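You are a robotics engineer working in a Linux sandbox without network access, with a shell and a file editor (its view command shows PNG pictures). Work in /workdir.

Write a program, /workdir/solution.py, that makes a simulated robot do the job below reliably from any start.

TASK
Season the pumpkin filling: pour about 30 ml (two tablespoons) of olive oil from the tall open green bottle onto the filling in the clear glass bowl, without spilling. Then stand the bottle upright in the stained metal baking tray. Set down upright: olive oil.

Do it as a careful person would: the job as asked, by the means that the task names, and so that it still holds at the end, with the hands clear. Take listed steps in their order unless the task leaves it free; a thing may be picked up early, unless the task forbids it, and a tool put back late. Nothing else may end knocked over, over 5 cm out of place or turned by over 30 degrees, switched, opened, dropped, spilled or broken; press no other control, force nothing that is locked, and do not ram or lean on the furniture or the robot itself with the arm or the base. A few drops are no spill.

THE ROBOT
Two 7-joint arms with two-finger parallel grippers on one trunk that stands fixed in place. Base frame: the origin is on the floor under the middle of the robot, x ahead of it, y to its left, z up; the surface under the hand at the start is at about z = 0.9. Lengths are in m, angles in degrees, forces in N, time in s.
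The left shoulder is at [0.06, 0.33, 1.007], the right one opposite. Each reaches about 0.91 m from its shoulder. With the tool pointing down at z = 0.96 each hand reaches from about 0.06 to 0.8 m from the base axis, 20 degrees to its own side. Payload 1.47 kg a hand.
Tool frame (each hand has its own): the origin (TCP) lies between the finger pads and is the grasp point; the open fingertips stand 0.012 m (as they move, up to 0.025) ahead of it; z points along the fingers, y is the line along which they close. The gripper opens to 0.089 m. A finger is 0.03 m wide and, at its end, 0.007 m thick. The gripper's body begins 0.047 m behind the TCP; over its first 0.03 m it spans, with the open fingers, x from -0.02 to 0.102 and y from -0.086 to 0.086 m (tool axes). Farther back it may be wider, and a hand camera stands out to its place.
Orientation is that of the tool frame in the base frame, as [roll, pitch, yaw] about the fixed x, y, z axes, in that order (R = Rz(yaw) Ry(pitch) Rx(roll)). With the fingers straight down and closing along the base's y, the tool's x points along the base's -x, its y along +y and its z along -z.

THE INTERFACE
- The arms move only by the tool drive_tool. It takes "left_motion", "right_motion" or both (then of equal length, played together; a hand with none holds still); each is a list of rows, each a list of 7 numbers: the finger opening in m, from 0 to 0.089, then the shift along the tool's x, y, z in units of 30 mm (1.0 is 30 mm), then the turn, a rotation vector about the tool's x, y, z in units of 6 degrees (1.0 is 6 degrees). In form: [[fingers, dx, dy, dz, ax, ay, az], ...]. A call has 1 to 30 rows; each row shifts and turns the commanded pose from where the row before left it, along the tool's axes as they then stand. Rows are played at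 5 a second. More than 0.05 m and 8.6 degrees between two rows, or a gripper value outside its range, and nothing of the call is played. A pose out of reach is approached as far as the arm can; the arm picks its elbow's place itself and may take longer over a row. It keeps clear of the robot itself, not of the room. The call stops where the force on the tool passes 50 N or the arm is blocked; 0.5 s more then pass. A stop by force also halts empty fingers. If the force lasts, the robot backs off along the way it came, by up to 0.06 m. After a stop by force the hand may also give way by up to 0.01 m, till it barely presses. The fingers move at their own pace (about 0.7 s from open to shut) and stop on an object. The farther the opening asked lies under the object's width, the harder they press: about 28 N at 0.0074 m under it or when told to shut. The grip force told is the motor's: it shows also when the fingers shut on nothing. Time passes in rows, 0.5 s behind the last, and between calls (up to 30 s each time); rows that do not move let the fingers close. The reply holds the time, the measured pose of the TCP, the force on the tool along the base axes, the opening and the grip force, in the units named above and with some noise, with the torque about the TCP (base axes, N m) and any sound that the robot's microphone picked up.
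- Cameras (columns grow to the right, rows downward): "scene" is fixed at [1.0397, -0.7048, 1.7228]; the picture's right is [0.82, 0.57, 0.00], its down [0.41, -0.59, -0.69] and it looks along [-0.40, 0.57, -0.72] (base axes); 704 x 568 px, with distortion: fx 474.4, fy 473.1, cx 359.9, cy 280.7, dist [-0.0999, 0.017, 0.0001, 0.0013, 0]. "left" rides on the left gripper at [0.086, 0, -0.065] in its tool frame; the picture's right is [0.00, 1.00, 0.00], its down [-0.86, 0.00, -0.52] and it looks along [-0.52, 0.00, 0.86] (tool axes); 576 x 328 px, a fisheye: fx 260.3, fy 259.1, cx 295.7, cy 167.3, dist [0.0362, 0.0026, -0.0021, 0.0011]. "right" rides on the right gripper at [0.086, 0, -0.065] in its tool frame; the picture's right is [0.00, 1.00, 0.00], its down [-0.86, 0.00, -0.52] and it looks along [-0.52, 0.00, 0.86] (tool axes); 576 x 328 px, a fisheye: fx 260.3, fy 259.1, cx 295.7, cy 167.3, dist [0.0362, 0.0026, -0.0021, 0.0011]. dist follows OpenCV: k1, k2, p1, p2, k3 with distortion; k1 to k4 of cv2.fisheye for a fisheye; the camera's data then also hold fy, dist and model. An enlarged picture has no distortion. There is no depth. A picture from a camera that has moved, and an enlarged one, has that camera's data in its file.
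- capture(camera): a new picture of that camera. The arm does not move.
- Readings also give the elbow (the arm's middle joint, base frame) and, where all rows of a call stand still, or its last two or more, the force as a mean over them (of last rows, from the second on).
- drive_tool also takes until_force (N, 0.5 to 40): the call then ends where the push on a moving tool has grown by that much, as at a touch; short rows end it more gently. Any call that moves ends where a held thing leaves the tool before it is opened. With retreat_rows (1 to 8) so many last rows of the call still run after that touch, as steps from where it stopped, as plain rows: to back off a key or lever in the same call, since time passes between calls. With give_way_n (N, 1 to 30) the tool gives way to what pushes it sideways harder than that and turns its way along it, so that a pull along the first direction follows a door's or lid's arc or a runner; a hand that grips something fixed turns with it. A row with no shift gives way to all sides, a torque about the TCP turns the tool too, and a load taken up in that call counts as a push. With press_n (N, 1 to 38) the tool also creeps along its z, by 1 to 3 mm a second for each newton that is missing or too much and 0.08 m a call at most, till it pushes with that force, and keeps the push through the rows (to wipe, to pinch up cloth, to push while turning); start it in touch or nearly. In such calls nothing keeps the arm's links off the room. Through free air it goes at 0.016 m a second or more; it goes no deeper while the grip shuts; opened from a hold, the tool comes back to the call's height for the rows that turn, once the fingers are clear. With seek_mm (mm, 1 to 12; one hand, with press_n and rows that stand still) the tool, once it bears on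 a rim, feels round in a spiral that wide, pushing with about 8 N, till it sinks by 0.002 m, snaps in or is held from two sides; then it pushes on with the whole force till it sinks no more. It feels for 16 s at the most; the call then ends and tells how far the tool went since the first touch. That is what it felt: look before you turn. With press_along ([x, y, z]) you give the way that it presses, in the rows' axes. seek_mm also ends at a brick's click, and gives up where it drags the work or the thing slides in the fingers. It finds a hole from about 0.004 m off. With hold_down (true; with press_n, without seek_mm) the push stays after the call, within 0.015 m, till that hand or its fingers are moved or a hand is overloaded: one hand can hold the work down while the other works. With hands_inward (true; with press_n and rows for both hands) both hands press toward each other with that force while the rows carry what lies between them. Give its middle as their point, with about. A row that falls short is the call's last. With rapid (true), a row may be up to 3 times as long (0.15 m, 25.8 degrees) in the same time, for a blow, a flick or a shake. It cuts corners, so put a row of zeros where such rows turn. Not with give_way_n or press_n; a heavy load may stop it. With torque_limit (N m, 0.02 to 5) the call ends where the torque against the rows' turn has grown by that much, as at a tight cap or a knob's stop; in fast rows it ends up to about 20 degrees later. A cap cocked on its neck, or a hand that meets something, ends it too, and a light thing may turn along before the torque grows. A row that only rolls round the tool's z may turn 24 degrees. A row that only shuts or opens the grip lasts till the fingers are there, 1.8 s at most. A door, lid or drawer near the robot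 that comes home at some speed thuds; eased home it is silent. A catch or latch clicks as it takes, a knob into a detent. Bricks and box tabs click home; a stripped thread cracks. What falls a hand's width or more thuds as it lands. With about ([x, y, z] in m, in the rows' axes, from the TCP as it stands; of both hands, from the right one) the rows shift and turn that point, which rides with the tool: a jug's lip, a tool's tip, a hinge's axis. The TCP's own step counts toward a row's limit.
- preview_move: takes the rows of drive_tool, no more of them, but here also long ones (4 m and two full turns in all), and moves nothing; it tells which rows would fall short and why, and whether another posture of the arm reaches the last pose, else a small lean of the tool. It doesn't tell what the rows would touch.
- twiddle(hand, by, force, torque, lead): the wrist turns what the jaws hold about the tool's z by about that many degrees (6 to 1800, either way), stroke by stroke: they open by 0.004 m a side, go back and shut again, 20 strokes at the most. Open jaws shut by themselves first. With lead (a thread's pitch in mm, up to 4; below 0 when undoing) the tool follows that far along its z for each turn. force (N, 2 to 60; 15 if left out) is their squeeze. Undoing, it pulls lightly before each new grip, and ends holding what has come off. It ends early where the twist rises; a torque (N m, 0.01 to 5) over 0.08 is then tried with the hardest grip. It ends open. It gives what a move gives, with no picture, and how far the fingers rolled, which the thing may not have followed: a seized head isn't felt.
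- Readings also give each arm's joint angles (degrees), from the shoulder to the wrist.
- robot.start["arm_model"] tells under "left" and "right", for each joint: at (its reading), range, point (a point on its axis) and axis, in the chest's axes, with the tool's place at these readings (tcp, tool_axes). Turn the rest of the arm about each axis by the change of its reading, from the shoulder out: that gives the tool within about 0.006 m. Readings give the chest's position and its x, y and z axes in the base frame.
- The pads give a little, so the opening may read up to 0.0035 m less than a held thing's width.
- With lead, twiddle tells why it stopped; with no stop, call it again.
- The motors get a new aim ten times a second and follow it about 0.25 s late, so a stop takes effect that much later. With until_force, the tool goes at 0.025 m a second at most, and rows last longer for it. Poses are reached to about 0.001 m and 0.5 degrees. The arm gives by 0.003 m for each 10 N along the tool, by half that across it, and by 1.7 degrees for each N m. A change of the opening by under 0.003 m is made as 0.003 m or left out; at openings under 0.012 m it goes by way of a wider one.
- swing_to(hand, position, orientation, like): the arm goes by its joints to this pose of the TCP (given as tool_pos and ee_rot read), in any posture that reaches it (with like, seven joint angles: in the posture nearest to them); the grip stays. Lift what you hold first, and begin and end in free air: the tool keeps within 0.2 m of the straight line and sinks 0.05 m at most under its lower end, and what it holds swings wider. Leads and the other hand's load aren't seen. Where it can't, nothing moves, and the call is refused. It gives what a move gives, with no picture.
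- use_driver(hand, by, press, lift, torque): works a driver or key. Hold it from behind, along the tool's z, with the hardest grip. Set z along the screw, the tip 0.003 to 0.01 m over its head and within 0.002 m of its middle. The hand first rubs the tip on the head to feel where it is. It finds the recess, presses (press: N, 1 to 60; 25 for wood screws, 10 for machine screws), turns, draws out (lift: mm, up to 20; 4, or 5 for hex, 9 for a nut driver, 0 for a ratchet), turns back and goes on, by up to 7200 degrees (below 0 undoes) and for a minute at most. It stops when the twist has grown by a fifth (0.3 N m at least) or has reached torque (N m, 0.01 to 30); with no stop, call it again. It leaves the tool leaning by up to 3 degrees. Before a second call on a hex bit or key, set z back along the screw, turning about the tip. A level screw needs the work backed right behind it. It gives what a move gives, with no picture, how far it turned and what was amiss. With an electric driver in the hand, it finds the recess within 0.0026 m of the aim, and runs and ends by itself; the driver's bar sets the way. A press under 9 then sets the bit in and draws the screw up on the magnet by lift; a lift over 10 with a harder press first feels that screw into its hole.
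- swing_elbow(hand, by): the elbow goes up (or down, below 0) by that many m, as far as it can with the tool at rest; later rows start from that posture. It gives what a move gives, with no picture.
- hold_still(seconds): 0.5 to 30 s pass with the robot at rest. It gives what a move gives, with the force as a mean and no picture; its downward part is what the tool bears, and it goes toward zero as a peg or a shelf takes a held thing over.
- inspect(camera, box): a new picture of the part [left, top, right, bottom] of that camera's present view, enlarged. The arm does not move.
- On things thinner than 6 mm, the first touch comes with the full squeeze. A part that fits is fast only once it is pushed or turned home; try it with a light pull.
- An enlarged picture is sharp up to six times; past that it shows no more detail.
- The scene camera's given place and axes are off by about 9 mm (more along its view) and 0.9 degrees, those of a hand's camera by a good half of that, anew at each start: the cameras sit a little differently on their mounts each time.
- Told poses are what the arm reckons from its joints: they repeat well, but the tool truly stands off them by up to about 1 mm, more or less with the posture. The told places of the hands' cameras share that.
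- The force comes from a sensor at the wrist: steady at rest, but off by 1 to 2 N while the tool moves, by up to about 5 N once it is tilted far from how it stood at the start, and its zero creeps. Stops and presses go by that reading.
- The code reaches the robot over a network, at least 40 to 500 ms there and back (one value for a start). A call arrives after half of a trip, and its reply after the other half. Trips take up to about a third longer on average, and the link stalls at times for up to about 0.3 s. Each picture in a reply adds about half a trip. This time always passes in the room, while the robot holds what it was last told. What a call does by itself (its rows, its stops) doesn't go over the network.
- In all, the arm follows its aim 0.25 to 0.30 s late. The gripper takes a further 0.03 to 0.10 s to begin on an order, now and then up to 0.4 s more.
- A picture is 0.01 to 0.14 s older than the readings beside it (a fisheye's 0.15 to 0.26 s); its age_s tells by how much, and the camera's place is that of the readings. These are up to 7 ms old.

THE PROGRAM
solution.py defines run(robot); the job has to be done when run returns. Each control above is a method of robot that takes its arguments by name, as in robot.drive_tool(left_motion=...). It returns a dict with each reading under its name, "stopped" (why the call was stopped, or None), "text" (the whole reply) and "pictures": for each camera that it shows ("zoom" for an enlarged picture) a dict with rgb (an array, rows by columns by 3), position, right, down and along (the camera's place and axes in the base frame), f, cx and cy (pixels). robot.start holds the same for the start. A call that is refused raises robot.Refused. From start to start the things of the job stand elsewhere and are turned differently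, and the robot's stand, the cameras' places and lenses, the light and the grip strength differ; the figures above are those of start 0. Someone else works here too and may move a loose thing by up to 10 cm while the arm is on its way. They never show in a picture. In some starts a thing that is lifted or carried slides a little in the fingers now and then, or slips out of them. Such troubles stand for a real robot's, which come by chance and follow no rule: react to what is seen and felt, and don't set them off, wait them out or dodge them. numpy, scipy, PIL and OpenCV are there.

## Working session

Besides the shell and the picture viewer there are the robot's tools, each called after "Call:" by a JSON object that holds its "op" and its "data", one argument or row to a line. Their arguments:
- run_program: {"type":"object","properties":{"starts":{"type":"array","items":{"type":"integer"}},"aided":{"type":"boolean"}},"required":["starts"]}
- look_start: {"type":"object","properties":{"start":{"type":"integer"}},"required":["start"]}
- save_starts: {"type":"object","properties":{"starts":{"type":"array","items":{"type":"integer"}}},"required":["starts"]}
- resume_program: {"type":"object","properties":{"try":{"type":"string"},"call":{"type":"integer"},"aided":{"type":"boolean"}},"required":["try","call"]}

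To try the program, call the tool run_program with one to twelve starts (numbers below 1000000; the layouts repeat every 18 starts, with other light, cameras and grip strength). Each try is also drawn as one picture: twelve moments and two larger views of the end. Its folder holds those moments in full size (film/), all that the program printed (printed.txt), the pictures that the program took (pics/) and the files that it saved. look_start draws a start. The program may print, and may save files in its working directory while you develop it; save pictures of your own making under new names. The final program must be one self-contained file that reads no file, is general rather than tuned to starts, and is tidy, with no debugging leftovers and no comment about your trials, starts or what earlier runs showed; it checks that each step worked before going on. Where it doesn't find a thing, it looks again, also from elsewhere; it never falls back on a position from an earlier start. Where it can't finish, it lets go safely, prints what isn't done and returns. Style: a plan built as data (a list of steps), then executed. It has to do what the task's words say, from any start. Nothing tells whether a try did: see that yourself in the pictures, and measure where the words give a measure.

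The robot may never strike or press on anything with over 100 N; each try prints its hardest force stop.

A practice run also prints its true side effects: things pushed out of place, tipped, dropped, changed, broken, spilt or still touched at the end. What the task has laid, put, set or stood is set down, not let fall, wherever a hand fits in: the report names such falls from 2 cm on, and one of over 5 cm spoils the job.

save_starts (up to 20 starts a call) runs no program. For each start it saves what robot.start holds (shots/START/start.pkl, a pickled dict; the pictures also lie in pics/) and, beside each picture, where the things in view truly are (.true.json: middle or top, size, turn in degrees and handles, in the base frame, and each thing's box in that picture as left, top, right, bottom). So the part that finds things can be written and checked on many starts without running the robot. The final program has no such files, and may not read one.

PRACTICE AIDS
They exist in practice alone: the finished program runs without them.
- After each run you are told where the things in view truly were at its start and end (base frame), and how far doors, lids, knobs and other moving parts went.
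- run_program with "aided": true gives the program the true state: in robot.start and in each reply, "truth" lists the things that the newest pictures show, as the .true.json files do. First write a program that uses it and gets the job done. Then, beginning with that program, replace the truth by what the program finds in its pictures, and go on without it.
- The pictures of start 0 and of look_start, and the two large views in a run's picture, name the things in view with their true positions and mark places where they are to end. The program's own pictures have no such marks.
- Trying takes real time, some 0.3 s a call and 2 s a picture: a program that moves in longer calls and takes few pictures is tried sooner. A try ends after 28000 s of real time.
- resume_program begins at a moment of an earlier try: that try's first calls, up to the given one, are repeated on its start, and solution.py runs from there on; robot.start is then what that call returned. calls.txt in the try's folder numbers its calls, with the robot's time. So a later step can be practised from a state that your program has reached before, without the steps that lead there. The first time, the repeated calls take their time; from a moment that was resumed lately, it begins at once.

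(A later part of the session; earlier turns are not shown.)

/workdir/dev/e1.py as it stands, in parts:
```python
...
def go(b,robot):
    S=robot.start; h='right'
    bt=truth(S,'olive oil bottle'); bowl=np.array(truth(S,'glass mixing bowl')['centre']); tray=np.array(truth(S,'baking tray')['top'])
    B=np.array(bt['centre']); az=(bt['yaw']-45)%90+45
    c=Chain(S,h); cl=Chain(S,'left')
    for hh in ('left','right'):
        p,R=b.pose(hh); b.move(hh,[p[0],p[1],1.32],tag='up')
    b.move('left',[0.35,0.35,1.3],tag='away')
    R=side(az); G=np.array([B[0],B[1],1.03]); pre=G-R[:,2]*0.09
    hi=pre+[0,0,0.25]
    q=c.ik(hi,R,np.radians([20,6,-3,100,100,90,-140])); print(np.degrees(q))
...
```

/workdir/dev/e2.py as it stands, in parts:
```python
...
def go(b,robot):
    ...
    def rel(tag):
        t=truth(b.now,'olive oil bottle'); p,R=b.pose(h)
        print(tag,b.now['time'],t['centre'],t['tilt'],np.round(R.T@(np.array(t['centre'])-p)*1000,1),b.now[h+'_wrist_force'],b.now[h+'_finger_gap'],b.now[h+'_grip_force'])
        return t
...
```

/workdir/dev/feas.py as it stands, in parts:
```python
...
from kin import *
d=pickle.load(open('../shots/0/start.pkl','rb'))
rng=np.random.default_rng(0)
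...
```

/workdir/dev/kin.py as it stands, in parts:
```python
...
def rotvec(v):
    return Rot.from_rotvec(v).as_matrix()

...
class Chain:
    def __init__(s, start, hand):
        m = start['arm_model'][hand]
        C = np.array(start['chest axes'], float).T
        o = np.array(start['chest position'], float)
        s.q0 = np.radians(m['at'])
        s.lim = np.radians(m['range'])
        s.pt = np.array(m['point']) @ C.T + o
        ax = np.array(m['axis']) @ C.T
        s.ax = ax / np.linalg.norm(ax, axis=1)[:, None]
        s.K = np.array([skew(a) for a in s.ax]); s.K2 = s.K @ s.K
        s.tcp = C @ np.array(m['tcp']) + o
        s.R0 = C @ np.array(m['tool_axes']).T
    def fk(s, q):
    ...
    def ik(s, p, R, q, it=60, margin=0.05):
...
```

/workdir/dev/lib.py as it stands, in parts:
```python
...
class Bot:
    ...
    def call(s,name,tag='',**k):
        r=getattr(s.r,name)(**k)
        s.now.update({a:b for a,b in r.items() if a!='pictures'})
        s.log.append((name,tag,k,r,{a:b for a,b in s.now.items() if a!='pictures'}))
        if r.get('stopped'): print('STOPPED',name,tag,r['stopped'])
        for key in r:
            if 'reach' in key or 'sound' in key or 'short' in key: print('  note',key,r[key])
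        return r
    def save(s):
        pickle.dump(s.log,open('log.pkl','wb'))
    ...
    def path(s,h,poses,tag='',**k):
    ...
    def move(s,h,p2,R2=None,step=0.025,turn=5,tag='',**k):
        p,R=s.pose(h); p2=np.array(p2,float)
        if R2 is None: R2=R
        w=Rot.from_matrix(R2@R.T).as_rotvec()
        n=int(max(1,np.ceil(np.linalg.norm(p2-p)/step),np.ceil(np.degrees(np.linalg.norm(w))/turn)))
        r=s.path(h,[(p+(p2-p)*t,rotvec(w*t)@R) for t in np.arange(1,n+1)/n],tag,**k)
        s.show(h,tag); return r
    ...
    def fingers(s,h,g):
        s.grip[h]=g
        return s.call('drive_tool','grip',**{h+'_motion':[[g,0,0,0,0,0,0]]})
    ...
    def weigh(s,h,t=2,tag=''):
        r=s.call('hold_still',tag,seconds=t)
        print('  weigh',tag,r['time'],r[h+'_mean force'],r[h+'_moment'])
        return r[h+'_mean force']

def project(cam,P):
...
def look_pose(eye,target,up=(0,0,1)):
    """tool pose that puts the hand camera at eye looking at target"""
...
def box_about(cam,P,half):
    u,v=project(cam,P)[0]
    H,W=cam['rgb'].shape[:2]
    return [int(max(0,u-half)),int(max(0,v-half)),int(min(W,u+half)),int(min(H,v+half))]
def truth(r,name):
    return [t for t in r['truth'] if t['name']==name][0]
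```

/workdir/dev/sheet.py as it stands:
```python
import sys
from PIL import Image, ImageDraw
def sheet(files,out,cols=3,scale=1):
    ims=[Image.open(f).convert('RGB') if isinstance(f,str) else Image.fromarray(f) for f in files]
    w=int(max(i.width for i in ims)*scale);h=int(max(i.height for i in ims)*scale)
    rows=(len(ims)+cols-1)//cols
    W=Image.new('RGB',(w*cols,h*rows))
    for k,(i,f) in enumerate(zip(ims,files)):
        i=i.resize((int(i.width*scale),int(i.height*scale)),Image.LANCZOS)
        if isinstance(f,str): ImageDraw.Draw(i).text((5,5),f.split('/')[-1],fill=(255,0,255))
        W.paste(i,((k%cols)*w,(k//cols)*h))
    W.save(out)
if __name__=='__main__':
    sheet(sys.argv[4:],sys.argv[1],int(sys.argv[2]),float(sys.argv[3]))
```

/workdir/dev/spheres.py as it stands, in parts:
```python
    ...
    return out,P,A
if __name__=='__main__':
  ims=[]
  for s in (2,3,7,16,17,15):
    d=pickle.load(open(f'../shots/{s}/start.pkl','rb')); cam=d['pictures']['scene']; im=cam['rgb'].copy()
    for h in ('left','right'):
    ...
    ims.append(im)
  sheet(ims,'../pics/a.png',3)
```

View /workdir/pics/a.png

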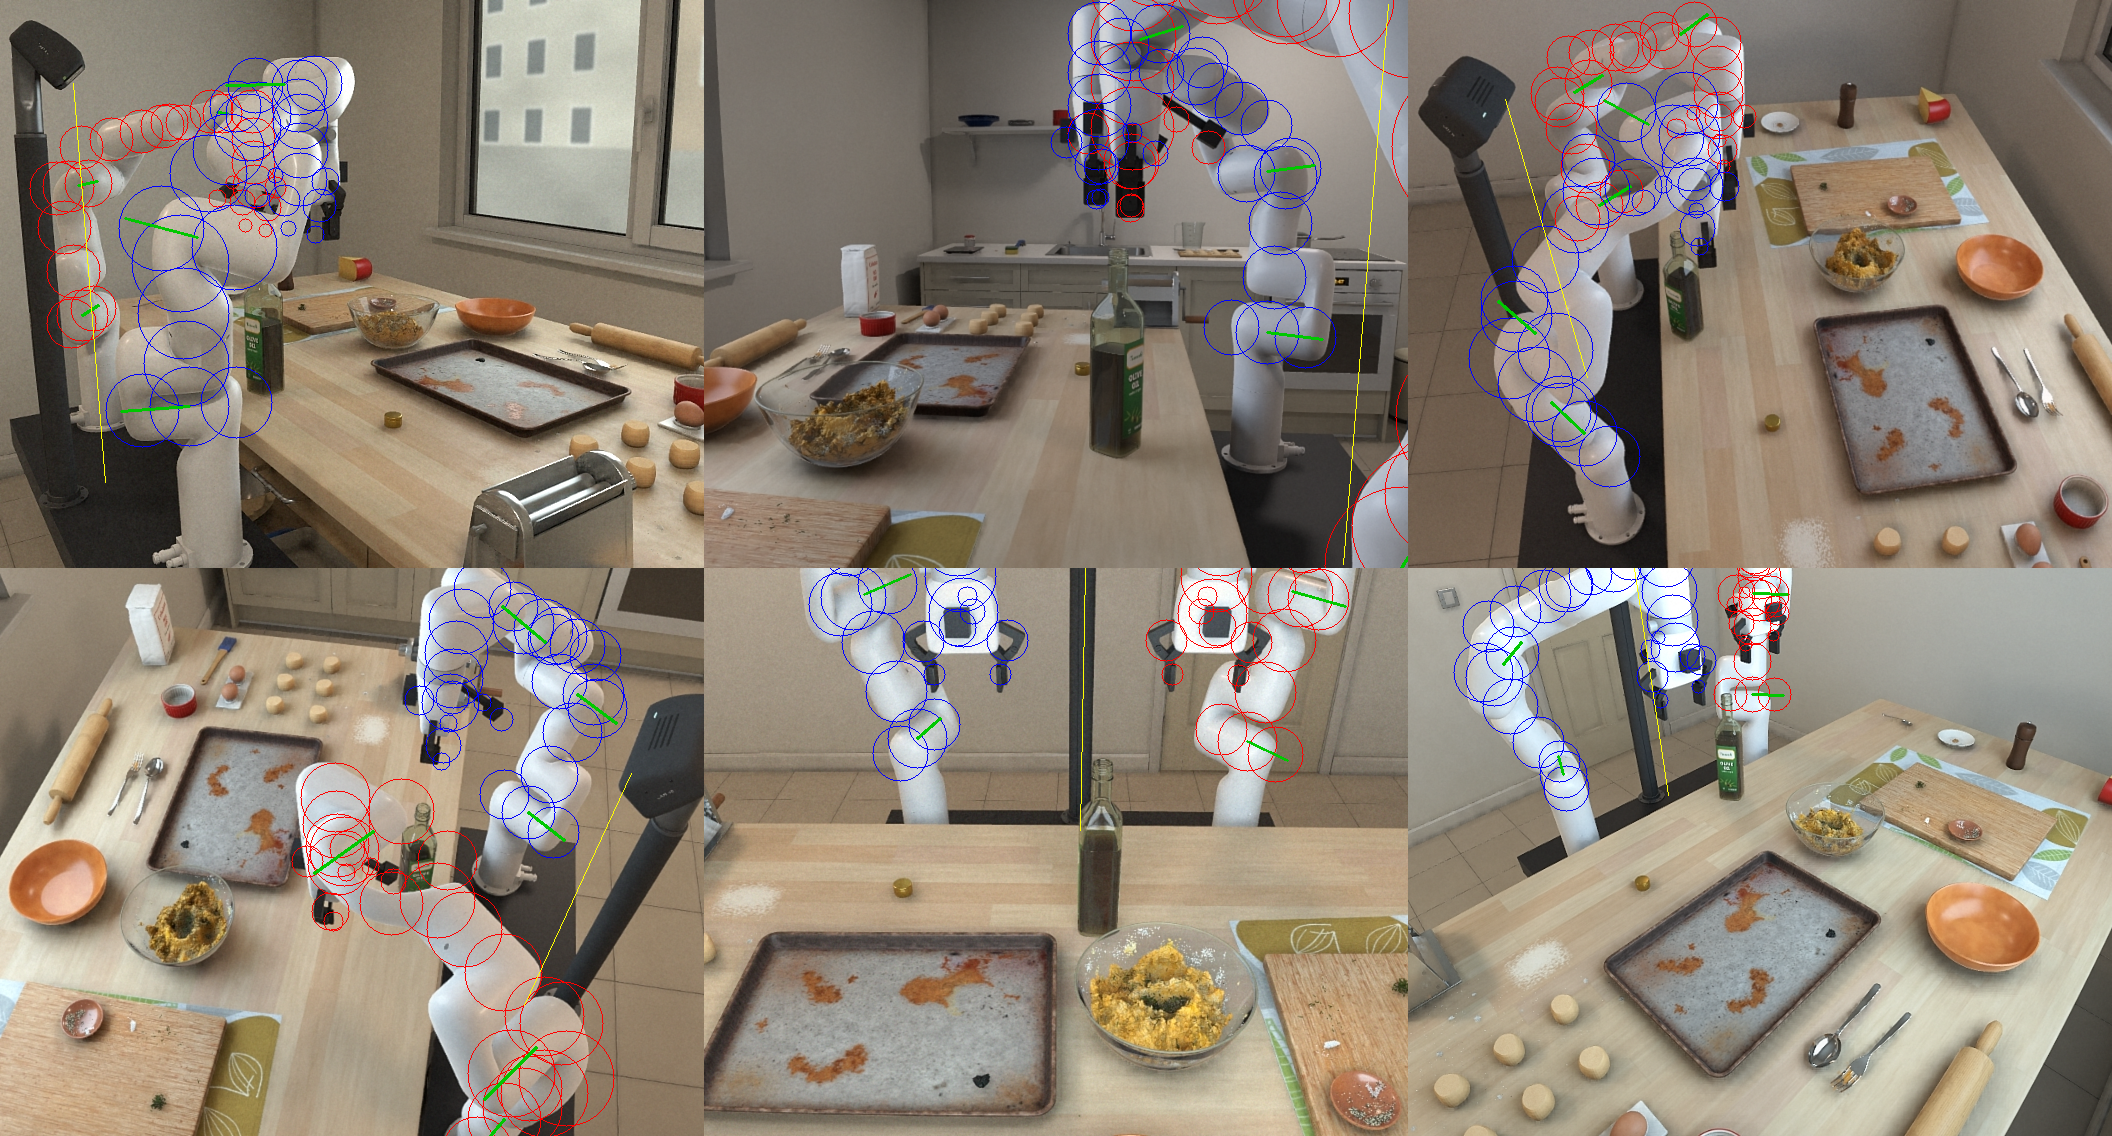

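```bash
cd /workdir/dev; cat > p0_head.py <<'EOF'
"""Pour about 30 ml of olive oil onto the filling, then stand the bottle in the baking tray."""
import itertools
import warnings
from dataclasses import dataclass, replace

import cv2
import numpy as np
from scipy.ndimage import gaussian_filter1d
from scipy.optimize import minimize
from scipy.spatial.transform import Rotation

# The things (m). Heights on the bottle count from its bottom.
TABLE_Z = 0.9
BOTTLE_HEIGHT, BOTTLE_HALF, BOTTLE_CORNER, LIP_RADIUS = 0.288, 0.031, 0.009, 0.0125
BOWL_RADIUS, BOWL_TOP = 0.113, 1.001
TRAY_HALF, TRAY_TOP, TRAY_FLOOR = (0.226, 0.161), 0.925, 0.902
CLUTTER_TOP = 0.93

# How the bottle is handled (m).
GRIP_HEIGHT = 0.125
STANDOFF = 0.10
CARRY_GAP = 0.045
OPEN, SHUT = 0.089, 0.0

HANDS = ("right", "left")
UP = np.array([0.0, 0.0, 1.0])


class Trouble(Exception):
    """A step did not work out."""


# ---------------------------------------------------------------- geometry

def unit(v):
    return np.asarray(v, float) / np.linalg.norm(v)


def heading(azimuth):
    return np.array([np.cos(np.radians(azimuth)), np.sin(np.radians(azimuth)), 0.0])


def wrap(angle, period=360.0):
    return (angle + period / 2) % period - period / 2


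def at(xy, z):
    return np.array([xy[0], xy[1], z])


def turn(vector):
    return cv2.Rodrigues(np.asarray(vector, float))[0]


def turn_between(first, second):
    """Rotation vector (base axes) that takes one orientation to another."""
    return Rotation.from_matrix(second @ first.T).as_rotvec()


def level_hand(azimuth, roll=0.0):
    """Tool axes with the fingers level along an azimuth, the camera on top, then rolled."""
    z = heading(azimuth)
    return np.column_stack([UP, np.cross(z, UP), z]) @ turn([0, 0, np.radians(roll)])


def azimuth_of(axes):
    return np.degrees(np.arctan2(axes[1, 2], axes[0, 2]))


def line(start, goal, step=0.03, angle=8.0):
    """Evenly spaced poses from one pose (left out) to another."""
    shift, spin = goal[0] - start[0], turn_between(start[1], goal[1])
    count = int(np.ceil(max(np.linalg.norm(shift) / step, np.degrees(np.linalg.norm(spin)) / angle, 1e-6)))
    return [(start[0] + shift * t, turn(spin * t) @ start[1]) for t in np.arange(1, count + 1) / count]


def through(start, goals, **spacing):
    return [pose for a, b in zip([start] + goals, goals) for pose in line(a, b, **spacing)]

EOF
cat > p1_plan.py <<'EOF'

# ---------------------------------------------------------------- the arms' model

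HAND_BALLS = np.array([
    [0, 0, -0.25, 0.05], [0, 0, -0.19, 0.045], [0, 0, -0.14, 0.045], [0, 0, -0.09, 0.045],
    [-0.045, 0, -0.085, 0.027], [0.05, 0, -0.10, 0.015], [0.086, 0, -0.068, 0.02],
    [0, 0.06, -0.055, 0.026], [0, -0.06, -0.055, 0.026], [0, 0.045, -0.005, 0.017], [0, -0.045, -0.005, 0.017]])
FINGER_BALLS = 5
MAST_XY, MAST_RADIUS = np.array([-0.08, 0.0]), 0.06


class ArmModel:
    """Kinematics of one arm, and balls that cover its links."""

    def __init__(self, start, hand):
        model = start["arm_model"][hand]
        chest, origin = np.array(start["chest axes"], float).T, np.array(start["chest position"], float)
        self.rest, self.range = np.radians(model["at"]), np.radians(model["range"])
        self.points = np.array(model["point"]) @ chest.T + origin
        self.axes = np.array([unit(chest @ axis) for axis in model["axis"]])
        self.cross = np.array([np.cross(np.eye(3), axis) for axis in self.axes])
        self.tcp = chest @ model["tcp"] + origin
        self.tool = Rotation.from_matrix(chest @ np.array(model["tool_axes"]).T).as_matrix()
        self.shoulder = self.points[0]

    def forward(self, joints):
        """TCP, tool axes, and a point on and the direction of each joint's axis."""
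        change = (joints - self.rest)[:, None, None]
        turns = np.eye(3) + np.sin(change) * self.cross + (1 - np.cos(change)) * (self.cross @ self.cross)
        rot, shift, points, axes = np.eye(3), np.zeros(3), np.empty((7, 3)), np.empty((7, 3))
        for i in range(7):
            points[i], axes[i] = rot @ self.points[i] + shift, rot @ self.axes[i]
            rot = rot @ turns[i]
            shift = points[i] - rot @ self.points[i]
        return rot @ self.tcp + shift, rot @ self.tool, points, axes

    def solve(self, pose, joints, rounds=8):
        """The joints that reach a pose by the least change, as the arm's own control does; or None."""
        for _ in range(rounds):
            tcp, tool, points, axes = self.forward(joints)
            error = np.concatenate([pose[0] - tcp, 0.3 * cv2.Rodrigues(pose[1] @ tool.T)[0][:, 0]])
            if error @ error < 1e-6:
                return joints
            jacobian = np.vstack([np.cross(axes, tcp - points).T, 0.3 * axes.T])
            step = jacobian.T @ np.linalg.solve(jacobian @ jacobian.T + 1e-4 * np.eye(6), error)
            joints = np.clip(joints + step * min(1.0, 0.4 / np.abs(step).max()), *self.range.T)
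        return None

    def postures(self, pose, joints):
        """Distinct ways to reach a pose, with the elbow and the wrist in various places."""
        found = []
        aim = pose[0] - 0.25 * pose[1][:, 2] - self.shoulder
        pan = np.arctan2(aim[1], aim[0]) * np.sign(self.axes[0, 2])
        for swivel, side in itertools.product((0.0, 0.6, -0.6, 1.1, -1.1), (1, -1)):
            seed = np.array([pan - swivel, 0.3 * abs(swivel), swivel, 2.0, 1.7 * side, 1.2, -2.3 * side])
            for guess in ([joints] if not found and swivel == 0 and side == 1 else []) + [seed]:
                q = self.solve(pose, guess, rounds=25)
                if q is not None and all(np.abs(q - other).max() > 0.25 for other in found):
                    found.append(q)
        return found

    def balls(self, joints):
        """Centres and radii: three for the upper arm, three for the elbow, then forearm and hand."""
        tcp, tool, points, axes = self.forward(joints)
        shoulder, top, elbow, wrist = points[1:5]
        fore = axes[4] * np.sign(axes[4] @ (wrist - elbow))
        bend = wrist - 0.3425 * fore
        links = [(shoulder + 0.04 * axes[1], 0.085), (0.6 * shoulder + 0.4 * top + 0.03 * axes[1], 0.08),
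                 (0.25 * shoulder + 0.75 * top, 0.06),
                 (elbow, 0.06), (elbow - 0.07 * axes[3], 0.055), (bend - 0.04 * axes[3] + 0.03 * fore, 0.06),
                 (bend + 0.12 * fore, 0.05), (bend + 0.19 * fore + 0.01 * axes[5], 0.05),
                 (wrist - 0.08 * fore + 0.055 * axes[5], 0.045), (wrist + 0.055 * axes[5], 0.045), (wrist, 0.05)]
        centres = np.vstack([[centre for centre, _ in links], tcp + HAND_BALLS[:, :3] @ tool.T])
        return centres, np.concatenate([[radius for _, radius in links], HAND_BALLS[:, 3]])


def post_gap(centres, radii, xy, radius, top):
    """Distance of balls from an upright cylinder."""
    aside = np.linalg.norm(centres[:, :2] - xy, axis=1) - radius
    above = centres[:, 2] - top
    return np.hypot(np.maximum(aside, 0), np.maximum(above, 0)) + np.minimum(np.maximum(aside, above), 0) - radii


@dataclass(frozen=True)
class Room:
    """What an arm has to keep clear of."""
    other: tuple
    bowl: np.ndarray = None
    bottle: np.ndarray = None
    grasping: bool = False
    held_at: float = None

    def gap(self, model, joints):
        centres, radii = model.balls(joints)
        own_base = post_gap(centres[8:], radii[8:], model.shoulder[:2], 0.07, model.shoulder[2])
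        own_upper = np.linalg.norm(centres[8:, None] - centres[:3], axis=2) - radii[8:, None] - radii[:3]
        other = np.linalg.norm(centres[:, None] - self.other[0], axis=2) - radii[:, None] - self.other[1]
        floor = np.where(np.abs(centres[:, 1]) + radii > 0.68, TABLE_Z + 0.2, CLUTTER_TOP - 0.015)
        gaps = [own_base.min(), own_upper.min(), other.min() - 0.02, (centres[:, 2] - radii - floor)[3:].min(),
                post_gap(centres, radii, MAST_XY, MAST_RADIUS, 2.0).min()]
        if self.bottle is not None:
            count = len(radii) - (FINGER_BALLS + 3 if self.grasping else 0)
            gaps.append(post_gap(centres, radii, self.bottle, 0.04, TABLE_Z + 0.22)[:count].min())
            gaps.append(post_gap(centres, radii, self.bottle, 0.017, TABLE_Z + BOTTLE_HEIGHT)[:count].min())
        if self.bowl is not None:
            gaps.append(post_gap(centres, radii, self.bowl, BOWL_RADIUS, BOWL_TOP).min())
        if self.bowl is not None and self.held_at is not None:
            tcp, tool = model.forward(joints)[:2]
            along = np.array([0.03, 0.07, 0.11, 0.15, 0.19, 0.27]) - self.held_at
            held = tcp + along[:, None] * tool[:, 0]
            gaps.append(post_gap(held, np.array([0.036] * 5 + [0.018]), self.bowl, BOWL_RADIUS, BOWL_TOP).min())
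        return min(gaps)


def slack(model, room, joints):
    """How comfortable a posture is: 1 is ample room, 0 is touching something or at a joint's end."""
    to_limit = np.minimum(joints - model.range[:, 0], model.range[:, 1] - joints).min()
    stretch = joints[3] - np.radians(28)
    return min(1.0, room.gap(model, joints) / 0.025, (to_limit - 0.03) / 0.2, stretch / 0.3)


def rehearse(model, room, joints, poses, need=0.0):
    """Follow poses on the model. Gives the least slack and the last joints; gives up at or below need."""
    least = 1.0
    for pose in poses:
        reached = model.solve(pose, joints)
        if reached is None or np.abs(reached - joints).max() > 0.6:
            return -1.0, joints
        joints = reached
        least = min(least, slack(model, room, joints))
        if least <= need:
            break
    return least, joints


# ---------------------------------------------------------------- the motions of the job

def grasp_poses(bottle, azimuth):
    """Above and behind the bottle, just behind it, and round it."""
    axes = level_hand(azimuth)
    grasp = at(bottle, TABLE_Z + GRIP_HEIGHT)
    return [(grasp - (STANDOFF + 0.02) * axes[:, 2] + 0.25 * UP, axes),
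            (grasp - STANDOFF * axes[:, 2], axes), (grasp, axes)]


def pour_pose(bowl, azimuth, way, tilt, held_at):
    """The hand's pose that tilts the bottle (way: +1 or -1 about the fingers) with its lip over the bowl."""
    axes = level_hand(azimuth, way * tilt)
    toward = way * level_hand(azimuth)[:, 1]
    back = np.interp(tilt, [0, 45, 70], [0.205, 0.205, 0.172])
    height = np.interp(tilt, [0, 15, 45, 70, 85], [CARRY_GAP, 0.05, 0.045, 0.03, 0.035])
    pivot = at(bowl, TABLE_Z + GRIP_HEIGHT + height) - back * toward
    return pivot + (held_at - GRIP_HEIGHT) * axes[:, 0], axes


def carry_routes(start, goal, bowl, model):
    """Level ways between two poses: straight, or bowed away from the bowl or from the shoulder."""
    middle = (start[0] + goal[0]) / 2
    axes = turn(turn_between(start[1], goal[1]) / 2) @ start[1]
    away = [unit(at(middle[:2] - centre, 0)) for centre in (bowl, model.shoulder[:2])]
    return [[goal]] + [[(middle + shift, axes), goal] for shift in (0.07 * away[0], 0.1 * away[1], 0.14 * away[0])]


def best_route(model, room, joints, start, goal, need=0.0):
    best = (-1.0, joints, None)
    for route in carry_routes(start, goal, room.bowl, model):
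        least, end = rehearse(model, room, joints, through(start, route, step=0.04, angle=12), max(need, best[0]))
        if least > max(need, best[0]):
            best = (least, end, route)
        if least > 0.8 or (best[2] is None and least < 0 and model.solve(goal, end, rounds=20) is None):
            break
    return best


def plan_set_down(model, room, joints, tray, need=0.0, enough=0.85):
    """The best way to carry the bottle to the tray, lower it and draw back: (slack, route) or None."""
    start, best = model.forward(joints)[:2], None
    centre, yaw = tray
    inward = heading(yaw) * np.sign(heading(yaw) @ at(model.shoulder[:2] - centre, 0))
    spots = [(0.0, centre)] + [(shift, centre + shift * inward[:2]) for shift in (0.05, 0.1)]
    swings = sorted(range(-120, 121, 20), key=abs)
    for (shift, spot), swing in itertools.product(spots, swings):
        axes = level_hand(azimuth_of(start[1]) + swing)
        down = at(spot, TRAY_FLOOR + room.held_at)
        above = (down + CARRY_GAP * UP, axes)
        floor = (best[0] if best else need) + 3 * shift
        if floor >= 1 or np.linalg.norm(down - 0.25 * axes[:, 2] - model.shoulder) > 0.72:
            continue
        least, q, route = best_route(model, room, joints, start, above, floor)
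        if route is None:
            continue
        clear = (down - STANDOFF * axes[:, 2] + 0.02 * UP, axes)
        last, _ = rehearse(model, replace(room, held_at=None), q, through(above, [(down, axes), clear], step=0.05))
        if min(least, last) > floor:
            best = (min(least, last) - 3 * shift, route)
            if best[0] >= enough:
                break
    return best


def plan_pour(model, room, joints, tray, need=0.0, enough=0.8):
    """The best place to pour from that also leads on to the tray: (slack, route, azimuth, way) or None."""
    start, best = model.forward(joints)[:2], None
    for swing, way in itertools.product(sorted(range(-160, 161, 20), key=abs), (1, -1)):
        azimuth = azimuth_of(start[1]) + swing
        station = pour_pose(room.bowl, azimuth, way, 0, room.held_at)
        floor = best[0] if best else need
        wrist = station[0] - 0.25 * station[1][:, 2]
        if station[0][0] > room.bowl[0] + 0.05 or np.linalg.norm(wrist - model.shoulder) > 0.68:
            continue
        least, q, route = best_route(model, room, joints, start, station, floor)
        if route is None:
            continue
        tilts = [pour_pose(room.bowl, azimuth, way, tilt, room.held_at) for tilt in (15, 30, 45, 60, 75, 92)]
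        least = min(least, rehearse(model, room, q, tilts, floor)[0])
        onward = plan_set_down(model, room, q, tray, floor, min(least, enough)) if least > floor else None
        if onward:
            best = (min(least, onward[0]), route, azimuth, way)
            if best[0] >= enough:
                break
    return best


def grasp_options(model, room, joints, bottle, yaw):
    """Each face and posture in which an arm can take the bottle: (slack, azimuth, joints above, joints lifted)."""
    options = []
    for azimuth in wrap(yaw + np.arange(4) * 90.0):
        hover, near, grasp = grasp_poses(bottle, azimuth)
        lifted = (grasp[0] + CARRY_GAP * UP, grasp[1])
        for q in model.postures(near, joints):
            rise, above = rehearse(model, room, q, [near] + line(near, hover, step=0.05))
            if rise > 0:
                enter, end = rehearse(model, replace(room, grasping=True), q, through(near, [grasp, lifted], step=0.05))
                if enter > 0:
                    options.append((min(rise, enter), azimuth, above, end))
    return options

EOF
cat > feas2.py <<'EOF'
exec(open('p0_head.py').read()); exec(open('p1_plan.py').read())
import pickle,json,time,sys
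d=pickle.load(open('../shots/0/start.pkl','rb'))
M={h:ArmModel(d,h) for h in HANDS}
DOWN=np.diag([-1.,1,-1])
park={h:M[h].solve((np.array([0.3,0.45*(1 if h=='left' else -1),1.3]),DOWN),M[h].rest,60) for h in HANDS}
def test(B,yaw,bowl,tray,full=True):
    res=[]
    for h,o in (('right','left'),('left','right')):
        room=Room(M[o].balls(park[o]),bowl,B)
        opts=grasp_options(M[h],room,M[h].rest,B,yaw)
        opts.sort(key=lambda o:-o[0])
        best={}
        for s,az,qa,qe in opts:
            k=round(az)
            if best.get(k,(0,))[0]>=min(s,0.8): continue
            p=plan_pour(M[h],replace(room,bottle=None,held_at=GRIP_HEIGHT),qe,tray,best.get(k,(0,))[0],min(s,0.8))
            if p: best[k]=(min(s,p[0]),s,round(p[2]),p[3],int(np.degrees(qe[4])))
            elif k not in best: best[k]=(0,s)
        res+= [(h[0],k,*np.round(v,2).tolist()) for k,v in best.items()]
    return res
if __name__=='__main__':
  for s in range(18):
    T={t['name']:t for t in json.load(open(f'../shots/{s}/pics/000_scene.true.json'))['things']}
    B=np.array(T['olive oil bottle']['centre'][:2]); t0=time.time()
    r=test(B,T['olive oil bottle']['yaw'],np.array(T['glass mixing bowl']['centre'][:2]),(np.array(T['baking tray']['top'][:2]),T['baking tray']['yaw']))
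    print(s,B,T['olive oil bottle']['yaw'],round(time.time()-t0,1),r,flush=True)
EOF
OMP_NUM_THREADS=1 python3 feas2.py
```

```text
0 [0.439 0.095] 38.0 0.8 [('r', 128, 0.83, 1.0, 108.0, 1.0, 97.0), ('r', 38, 0.81, 0.81, -22.0, -1.0, -157.0), ('l', 38, 0.83, 1.0, 78.0, 1.0, -80.0)]
1 [0.492 0.035] -174.0 5.0 [('r', 6, 0.83, 1.0, -14.0, -1.0, -119.0), ('r', 96, 0.83, 1.0, 96.0, 1.0, 105.0), ('l', -84, 0.15, 1.0, -84.0, -1.0, 100.0), ('l', 6, 0.83, 1.0, 66.0, 1.0, -108.0)]
2 [ 0.289 -0.074] -75.0 0.2 [('r', 105, 0.84, 1.0, 105.0, 1.0, 66.0)]
3 [ 0.325 -0.011] -121.0 4.4 [('r', 149, 0.83, 1.0, 129.0, 1.0, 74.0), ('l', -121, 0.57, 1.0, -61.0, -1.0, 77.0), ('l', -31, 0.07, 0.07, 49.0, 1.0, -133.0)]
4 [ 0.434 -0.065] 70.0 0.8 [('r', 70, 0.84, 1.0, 70.0, 1.0, 114.0), ('r', -20, 0.83, 1.0, -20.0, -1.0, -92.0), ('l', -110, 0.83, 1.0, -110.0, -1.0, 92.0), ('l', -20, 0.83, 1.0, 60.0, 1.0, -129.0)]
5 [0.496 0.082] -114.0 0.7 [('r', 66, 0.83, 1.0, 66.0, 1.0, 136.0), ('r', -24, 0.15, 0.15, -24.0, -1.0, -97.0), ('l', -24, 0.46, 0.46, 56.0, 1.0, -163.0), ('l', 66, 0.36, 0.36, 66.0, 1.0, -55.0)]
6 [ 0.261 -0.146] 72.0 0.3 [('r', 162, 0.83, 1.0, 122.0, 1.0, 40.0), ('l', -108, 0.83, 1.0, -108.0, -1.0, 108.0)]
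7 [0.242 0.03 ] -43.0 0.5 [('r', 137, 0.83, 1.0, 137.0, 1.0, 75.0), ('l', -133, 0.83, 1.0, -113.0, -1.0, 68.0)]
8 [0.495 0.026] 66.0 0.8 [('r', 66, 0.83, 1.0, 66.0, 1.0, 129.0), ('r', -24, 0.83, 1.0, -24.0, -1.0, -89.0), ('l', -24, 0.84, 0.91, 76.0, 1.0, -154.0)]
9 [ 0.472 -0.309] -104.0 0.2 []
10 [ 0.471 -0.116] -106.0 0.8 [('r', -16, 0.83, 1.0, -16.0, -1.0, -104.0), ('r', 74, 0.84, 1.0, 74.0, 1.0, 82.0), ('l', -106, 0.83, 1.0, -106.0, -1.0, 98.0), ('l', -16, 0.83, 1.0, 64.0, 1.0, -123.0)]
11 [ 0.215 -0.009] 108.0 0.3 [('r', 108, 0.83, 1.0, 108.0, 1.0, 79.0)]
12 [0.403 0.104] 76.0 0.4 [('r', 76, 0.83, 1.0, 76.0, 1.0, 132.0), ('r', -14, 0.62, 0.62, -14.0, -1.0, -93.0), ('l', -104, 0.83, 1.0, -104.0, -1.0, 76.0), ('l', 76, 0.48, 0.48, 76.0, 1.0, -64.0)]
13 [0.428 0.041] 2.0 0.8 [('r', 2, 0.83, 1.0, 2.0, -1.0, -107.0), ('r', 92, 0.84, 1.0, 92.0, 1.0, 99.0), ('l', 2, 0.83, 1.0, 62.0, 1.0, -108.0), ('l', -88, 0.83, 1.0, -88.0, -1.0, 94.0)]
14 [0.466 0.033] -145.0 0.9 [('r', 125, 0.83, 1.0, 125.0, 1.0, 95.0), ('r', 35, 0.61, 0.61, -5.0, -1.0, -162.0), ('l', 35, 0.83, 1.0, 75.0, 1.0, -82.0), ('l', -55, 0.83, 0.85, -75.0, -1.0, 140.0)]
15 [0.274 0.033] 32.0 0.3 [('r', 122, 0.83, 1.0, 122.0, 1.0, 77.0)]
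16 [ 0.255 -0.14 ] -157.0 0.3 [('r', 113, 0.84, 1.0, 113.0, 1.0, 52.0), ('r', -67, 0.81, 0.81, -67.0, -1.0, -44.0)]
17 [0.48  0.025] -3.0 0.7 [('r', -3, 0.83, 1.0, -3.0, -1.0, -107.0), ('r', 87, 0.84, 1.0, 87.0, 1.0, 107.0), ('l', -3, 0.83, 1.0, 57.0, 1.0, -119.0), ('l', -93, 0.83, 1.0, -93.0, -1.0, 95.0)]
```

```bash
cd /workdir/dev; cat > topview.py <<'EOF'
import pickle,cv2
from kin import *
exec(open('lib.py').read())
from sheet import sheet
ims=[]
for s,c in ((9,'right'),(8,'scene'),(13,'scene'),(1,'scene')):
    d=pickle.load(open(f'../shots/{s}/start.pkl','rb')); cam=d['pictures'][c]
    X,Y=np.meshgrid(np.arange(0,1.2,0.0025),np.arange(1.0,-1.1,-0.0025),indexing='ij')
    uv=project(cam,np.stack([X,Y,0*X+0.9],-1).reshape(-1,3)).reshape(*X.shape,2).astype(np.float32)
    im=cv2.remap(cam['rgb'],uv[...,0],uv[...,1],cv2.INTER_LINEAR)
    for x in np.arange(0,1.2,0.2): cv2.line(im,(0,int(x*400)),(2000,int(x*400)),(0,0,255),1); cv2.putText(im,f'{x:.1f}',(0,int(x*400)+12),0,0.45,(255,0,0))
    for y in np.arange(-1,1.01,0.2): cv2.line(im,(int((1-y)*400),0),(int((1-y)*400),999),(0,0,255),1); cv2.putText(im,f'{y:.1f}',(int((1-y)*400),30),0,0.45,(255,0,0))
    ims.append(im)
sheet(ims,'../pics/a.png',2)
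EOF
python3 topview.py
```

```text
(no output)
```

View /workdir/pics/a.png

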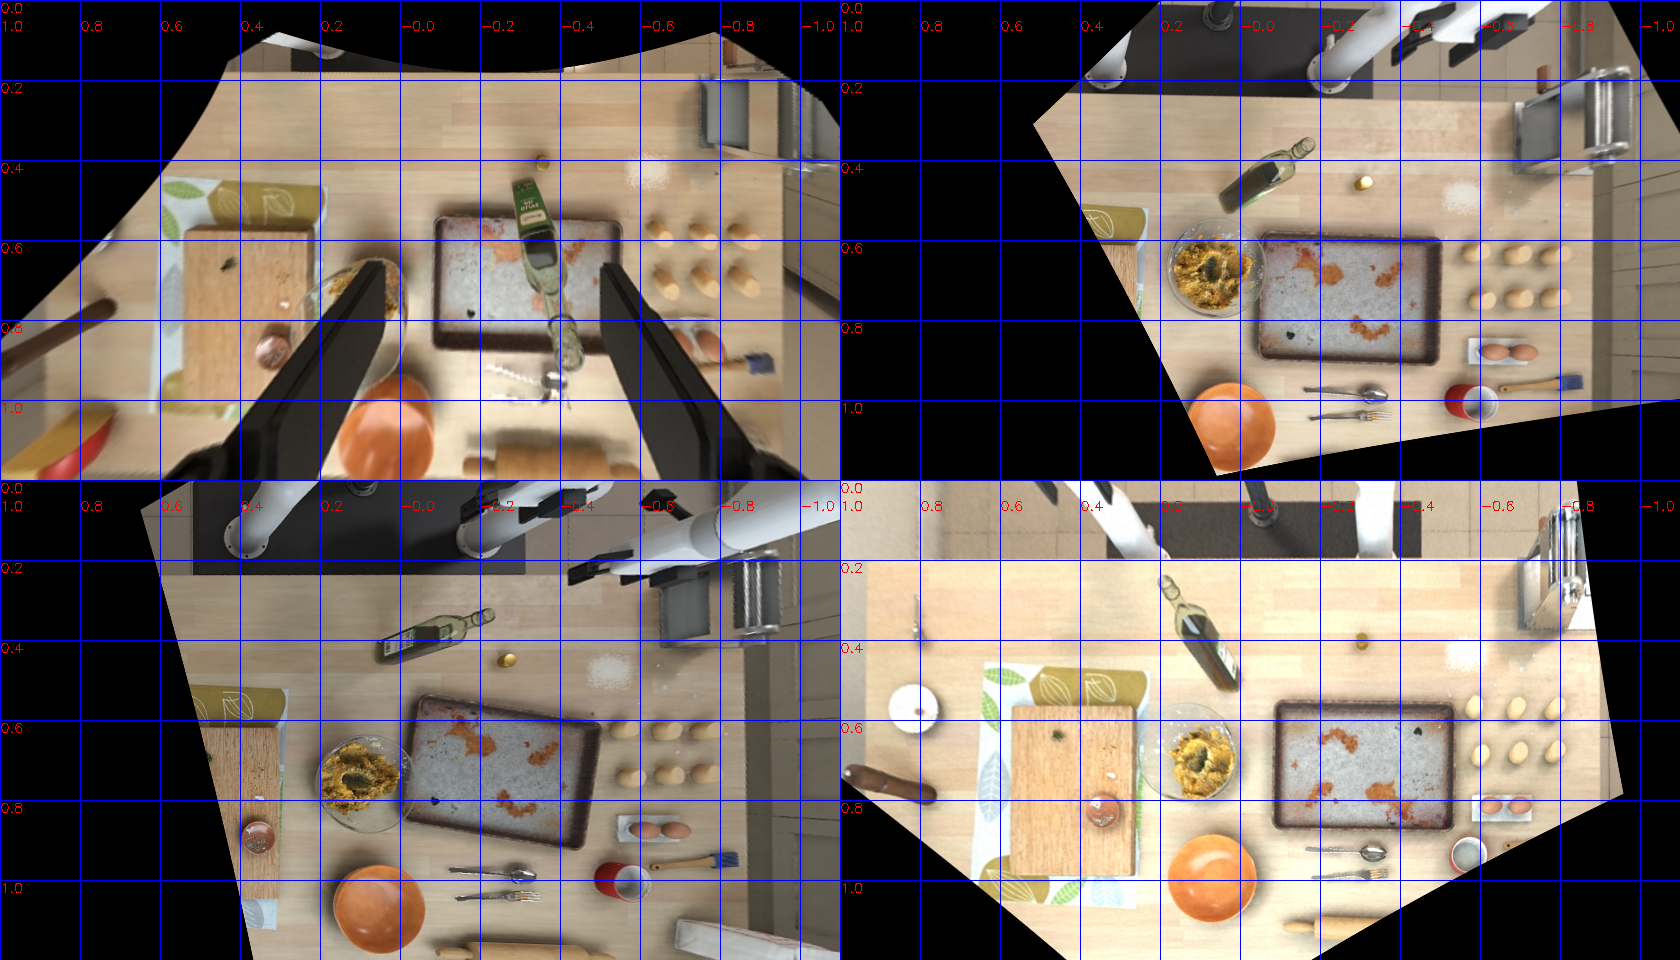

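```bash
cd /workdir/dev; sed -i 's/CLUTTER_TOP - 0.015)/CLUTTER_TOP)/' p1_plan.py; cat > feas3.py <<'EOF'
from feas2 import *
bowl=np.array([0.703,0.102]); tray=(np.array([0.689,-0.26]),-89)
print('az from -180 step 15')
for x in (0.21,0.28,0.35,0.42,0.49,0.55):
  for y in (-0.41,-0.31,-0.21,-0.1,0.0,0.1,0.2):
    B=np.array([x,y])
    if np.linalg.norm(B-bowl)<0.16 or (x>0.5 and y<0): continue
    tab={}
    for h,o in (('right','left'),('left','right')):
        room=Room(M[o].balls(park[o]),bowl,B)
        for yaw in range(0,90,15):
            for s,az,qa,qe in grasp_options(M[h],room,M[h].rest,B,yaw):
                k=(h,int(round(az))); tab[k]=max(tab.get(k,0),s)
    st=lambda h:''.join('.' if (h,a) not in tab else str(min(9,int(tab[h,a]*10))) for a in range(-180,180,15))
    cov=[max([0]+[tab.get((h,a),0) for h in HANDS for a in range(-180+yaw,180,90)]) for yaw in range(0,90,15)]
    print(x,'%5.2f'%y,st('right'),st('left'),np.round(cov,1),flush=True)
EOF
OMP_NUM_THREADS=1 python3 feas3.py
```

```text
az from -180 step 15
0.21 -0.41 9999960...............28 ...596.................. [0.9 0.9 0.9 0.9 0.9 0.9]
0.21 -0.31 16998890.............49. ..99994................. [0.9 0.7 0.9 0.9 0.9 0.9]
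0.21 -0.21 94..9993...1.......69899 ..99999.9............... [0.9 0.7 0.9 0.9 0.9 0.9]
0.21 -0.10 99.................69999 .99999..16.............. [0.9 0.9 0.9 0.9 0.9 0.9]
0.21  0.00 7.............3....89999 6.9998....5............. [0.7 0.9 0.9 0.9 0.9 0.9]
0.21  0.10 ...............4..499998 .79990.....1......0..... [0.4 0.9 0.9 0.9 0.9 0.9]
0.21  0.20 ................9.99999. 6999990..........9441... [0.9 0.9 0.9 0.9 0.9 0.9]
0.28 -0.41 19999999......3......... ....999................. [0.9 0.9 0.9 0.9 0.9 0.9]
0.28 -0.31 0.9999991.......5...4998 ...9999.7............... [0.9 0.9 0.9 0.9 0.9 0.9]
0.28 -0.21 9...9999.........1999999 ..99999560.............. [0.9 0.9 0.9 0.9 0.9 0.9]
0.28 -0.10 ..................799999 ...99993.7.............. [0.9 0.9 0.9 0.9 0.9 0.9]
0.28  0.00 ..................799999 ...9995................. [0.7 0.9 0.9 0.9 0.9 0.9]
0.28  0.10 ...............40399999. ..99991........1.7...... [0.9 0.9 0.9 0.9 0.9 0.9]
0.28  0.20 ...............2569999.. .9999991........99997... [0.9 0.9 0.9 0.9 0.9 0.9]
0.35 -0.41 ..6999996.....6......... ....999494.............. [0.9 0.9 0.9 0.9 0.9 0.9]
0.35 -0.31 ...5999999.....19...69.. ...39998095............. [0.9 0.9 0.9 0.9 0.9 0.9]
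0.35 -0.21 .....999920.....1999999. ....7999.90............. [0.9 0.9 0.9 0.9 0.9 0.9]
0.35 -0.10 .......987..2....799999. ....9999189............. [0.9 0.9 0.9 0.9 0.9 0.9]
0.35  0.00 .............4...499999. ...89991..14............ [0.9 0.9 0.9 0.9 0.9 0.9]
0.35  0.10 ..............98199999.. ..699990....2..999...... [0.9 0.9 0.9 0.9 0.9 0.9]
0.35  0.20 ..............09.99998.. ..999999.....3049995.... [0.9 0.9 0.9 0.9 0.9 0.9]
0.42 -0.41 ....99999.....9......... .....99922.............. [0.9 0.9 0.9 0.2 0.9 0.9]
0.42 -0.31 .....99999.....99....... .....999.99............. [0.9 0.9 0.9 0.9 0.9 0.9]
0.42 -0.21 ......999992....999992.. .....9990699............ [0.9 0.9 0.9 0.9 0.9 0.9]
0.42 -0.10 .......399998...399999.. .....99992999........... [0.9 0.9 0.9 0.9 0.9 0.9]
0.42  0.00 ..........978941799999.. ....89995.498764........ [0.9 0.9 0.9 0.9 0.9 0.9]
0.42  0.10 ...........49992999996.. ...69999....899992...... [0.9 0.9 0.9 0.9 0.9 0.9]
0.42  0.20 ............199519998... ...499999....699999..... [0.9 0.9 0.9 0.9 0.9 0.9]
0.49 -0.41 .....99999...49......... .....499.8.............. [0.9 0.9 0.9 0.9 0.  0.9]
0.49 -0.31 ......99998...499....... ......991993............ [0.9 0.9 0.9 0.9 0.9 0.3]
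0.49 -0.21 .......99998...899992... ......9951991........... [0.9 0.9 0.9 0.9 0.9 0.9]
0.49 -0.10 ........9999941799999... ......999.99996......... [0.9 0.9 0.9 0.9 0.9 0.9]
0.49  0.00 .........999997799999... ......8997799999........ [0.9 0.9 0.9 0.9 0.9 0.9]
0.49  0.10 ...........9999.99960... ....059995.499999....... [0.9 0.9 0.9 0.9 0.9 0.9]
0.49  0.20 ............3990498..... ....599995..099999...... [0.9 0.9 0.9 0.9 0.9 0.9]
0.55  0.00 .........79999199998.... ........16199999........ [0.9 0.9 0.9 0.9 0.9 0.9]
0.55  0.20 ............999.1....... .....899997.79971....... [0.9 0.9 0.9 0.9 0.8 0.8]
```

```bash
cd /workdir; cat > dev/e3.py <<'EOF'
def run(robot):
    b=Bot(robot)
    try: go(b,robot)
    finally: b.save()
def go(b,robot):
    S=robot.start; h='right'
    b.show=lambda *a:None
    bt=truth(S,'olive oil bottle'); bowl=np.array(truth(S,'glass mixing bowl')['centre']); tray=np.array(truth(S,'baking tray')['top'])
    B=np.array(bt['centre']); az=(bt['yaw']-45)%90+45
    c=Chain(S,h); cl=Chain(S,'left')
    for hh in ('left','right'):
        p,R=b.pose(hh); b.move(hh,[p[0],p[1],1.32],tag='up')
    b.move('left',[0.35,0.35,1.3],tag='away')
    R=side(az); G=np.array([B[0],B[1],1.025]); pre=G-R[:,2]*0.1
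    hi=pre+[0,0,0.25]
    q=c.ik(hi,R,np.radians([20,6,-3,100,100,90,-140]))
    b.swing(h,hi,R,q)
    b.move(h,pre,R,tag='down')
    r=b.call('capture','near',camera=h)
    b.call('inspect','near',camera=h,box=[200,0,400,328])
    b.move(h,G,R,step=0.015,tag='in')
    b.fingers(h,0.0)
    b.move(h,G+[0,0,0.045],R,step=0.01,tag='lift')
    R=side(90)
    W=np.array([bowl[0]-0.205,bowl[1],1.07])
    b.move(h,W,R,tag='carry')
    p,Rl=look_pose(np.array([bowl[0]-0.16,bowl[1]+0.27,1.15]),[bowl[0]-0.16,bowl[1],1.03])
    q=cl.ik(p,Rl,np.radians([105.3, -49.7, -114.3, 100.3, 56.1, 85.7, -117.1]))
    b.swing('left',p,Rl,q)
    cam=b.call('capture','obs',camera='left')['pictures']['left']
    b.call('inspect','whole',camera='left',box=box_about(cam,W+[0,0,0.02],150))
    def pose(a):
        back=np.interp(a,[0,45,70],[0.205,0.205,0.172]); z=np.interp(a,[0,15,45,70,85],[.045,.05,.045,.03,.035])
        return np.array([bowl[0]-back,bowl[1],1.025+z]),R@rotvec([0,0,np.radians(a)])
    def measure(tag):
        b.weigh(h,3,tag)
        b.call('inspect','level '+tag,camera='left',box=box_about(cam,W+[0,0.03,0.035],55))
        b.call('capture','hand '+tag,camera=h)
    measure('0')
    for n,(a,t) in enumerate([(81,4),(82,4),(83,4),(84,2),(84,2),(84,8),(84,25),(85,2),(85,2),(86,2),(86,2),(87,2),(88,2),(89,2),(90,2)]):
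        up=list(np.linspace(0,a-8,13)[1:])+[a-6,a-4,a-2,a]
        b.path(h,[pose(x) for x in up],'tilt')
        t0=b.now['time']; print(n,a,t,t0,b.now[h+'_ee_rot'],truth(b.now,'olive oil bottle')['centre'])
        b.call('inspect',f'stream {n}',camera='left',box=box_about(cam,[bowl[0]-0.02,bowl[1],1.03],55))
        b.call('hold_still',seconds=t)
        b.call('inspect',f'stream2 {n}',camera='left',box=box_about(cam,[bowl[0]-0.02,bowl[1],1.03],55))
        print('   dwell',b.now['time']-t0)
        b.path(h,[pose(x) for x in np.linspace(a,0,15)[1:]],'back')
        measure(str(n+1))
    b.move(h,[0.5,tray[1],1.07],side(60),tag='carry')
    b.move(h,[tray[0],tray[1],1.07],side(45),tag='carry')
    b.move(h,[tray[0],tray[1],1.01],step=0.005,until_force=4,tag='set')
    b.fingers(h,0.089)
    p,R=b.pose(h)
    b.move(h,p-R[:,2]*0.1,tag='back')
    b.call('capture','end',camera=h)
    b.call('inspect','end',camera=h,box=[200,0,400,328])
EOF
cat dev/kin.py dev/lib.py dev/e3.py > solution.py
```

```text
(no output)
```

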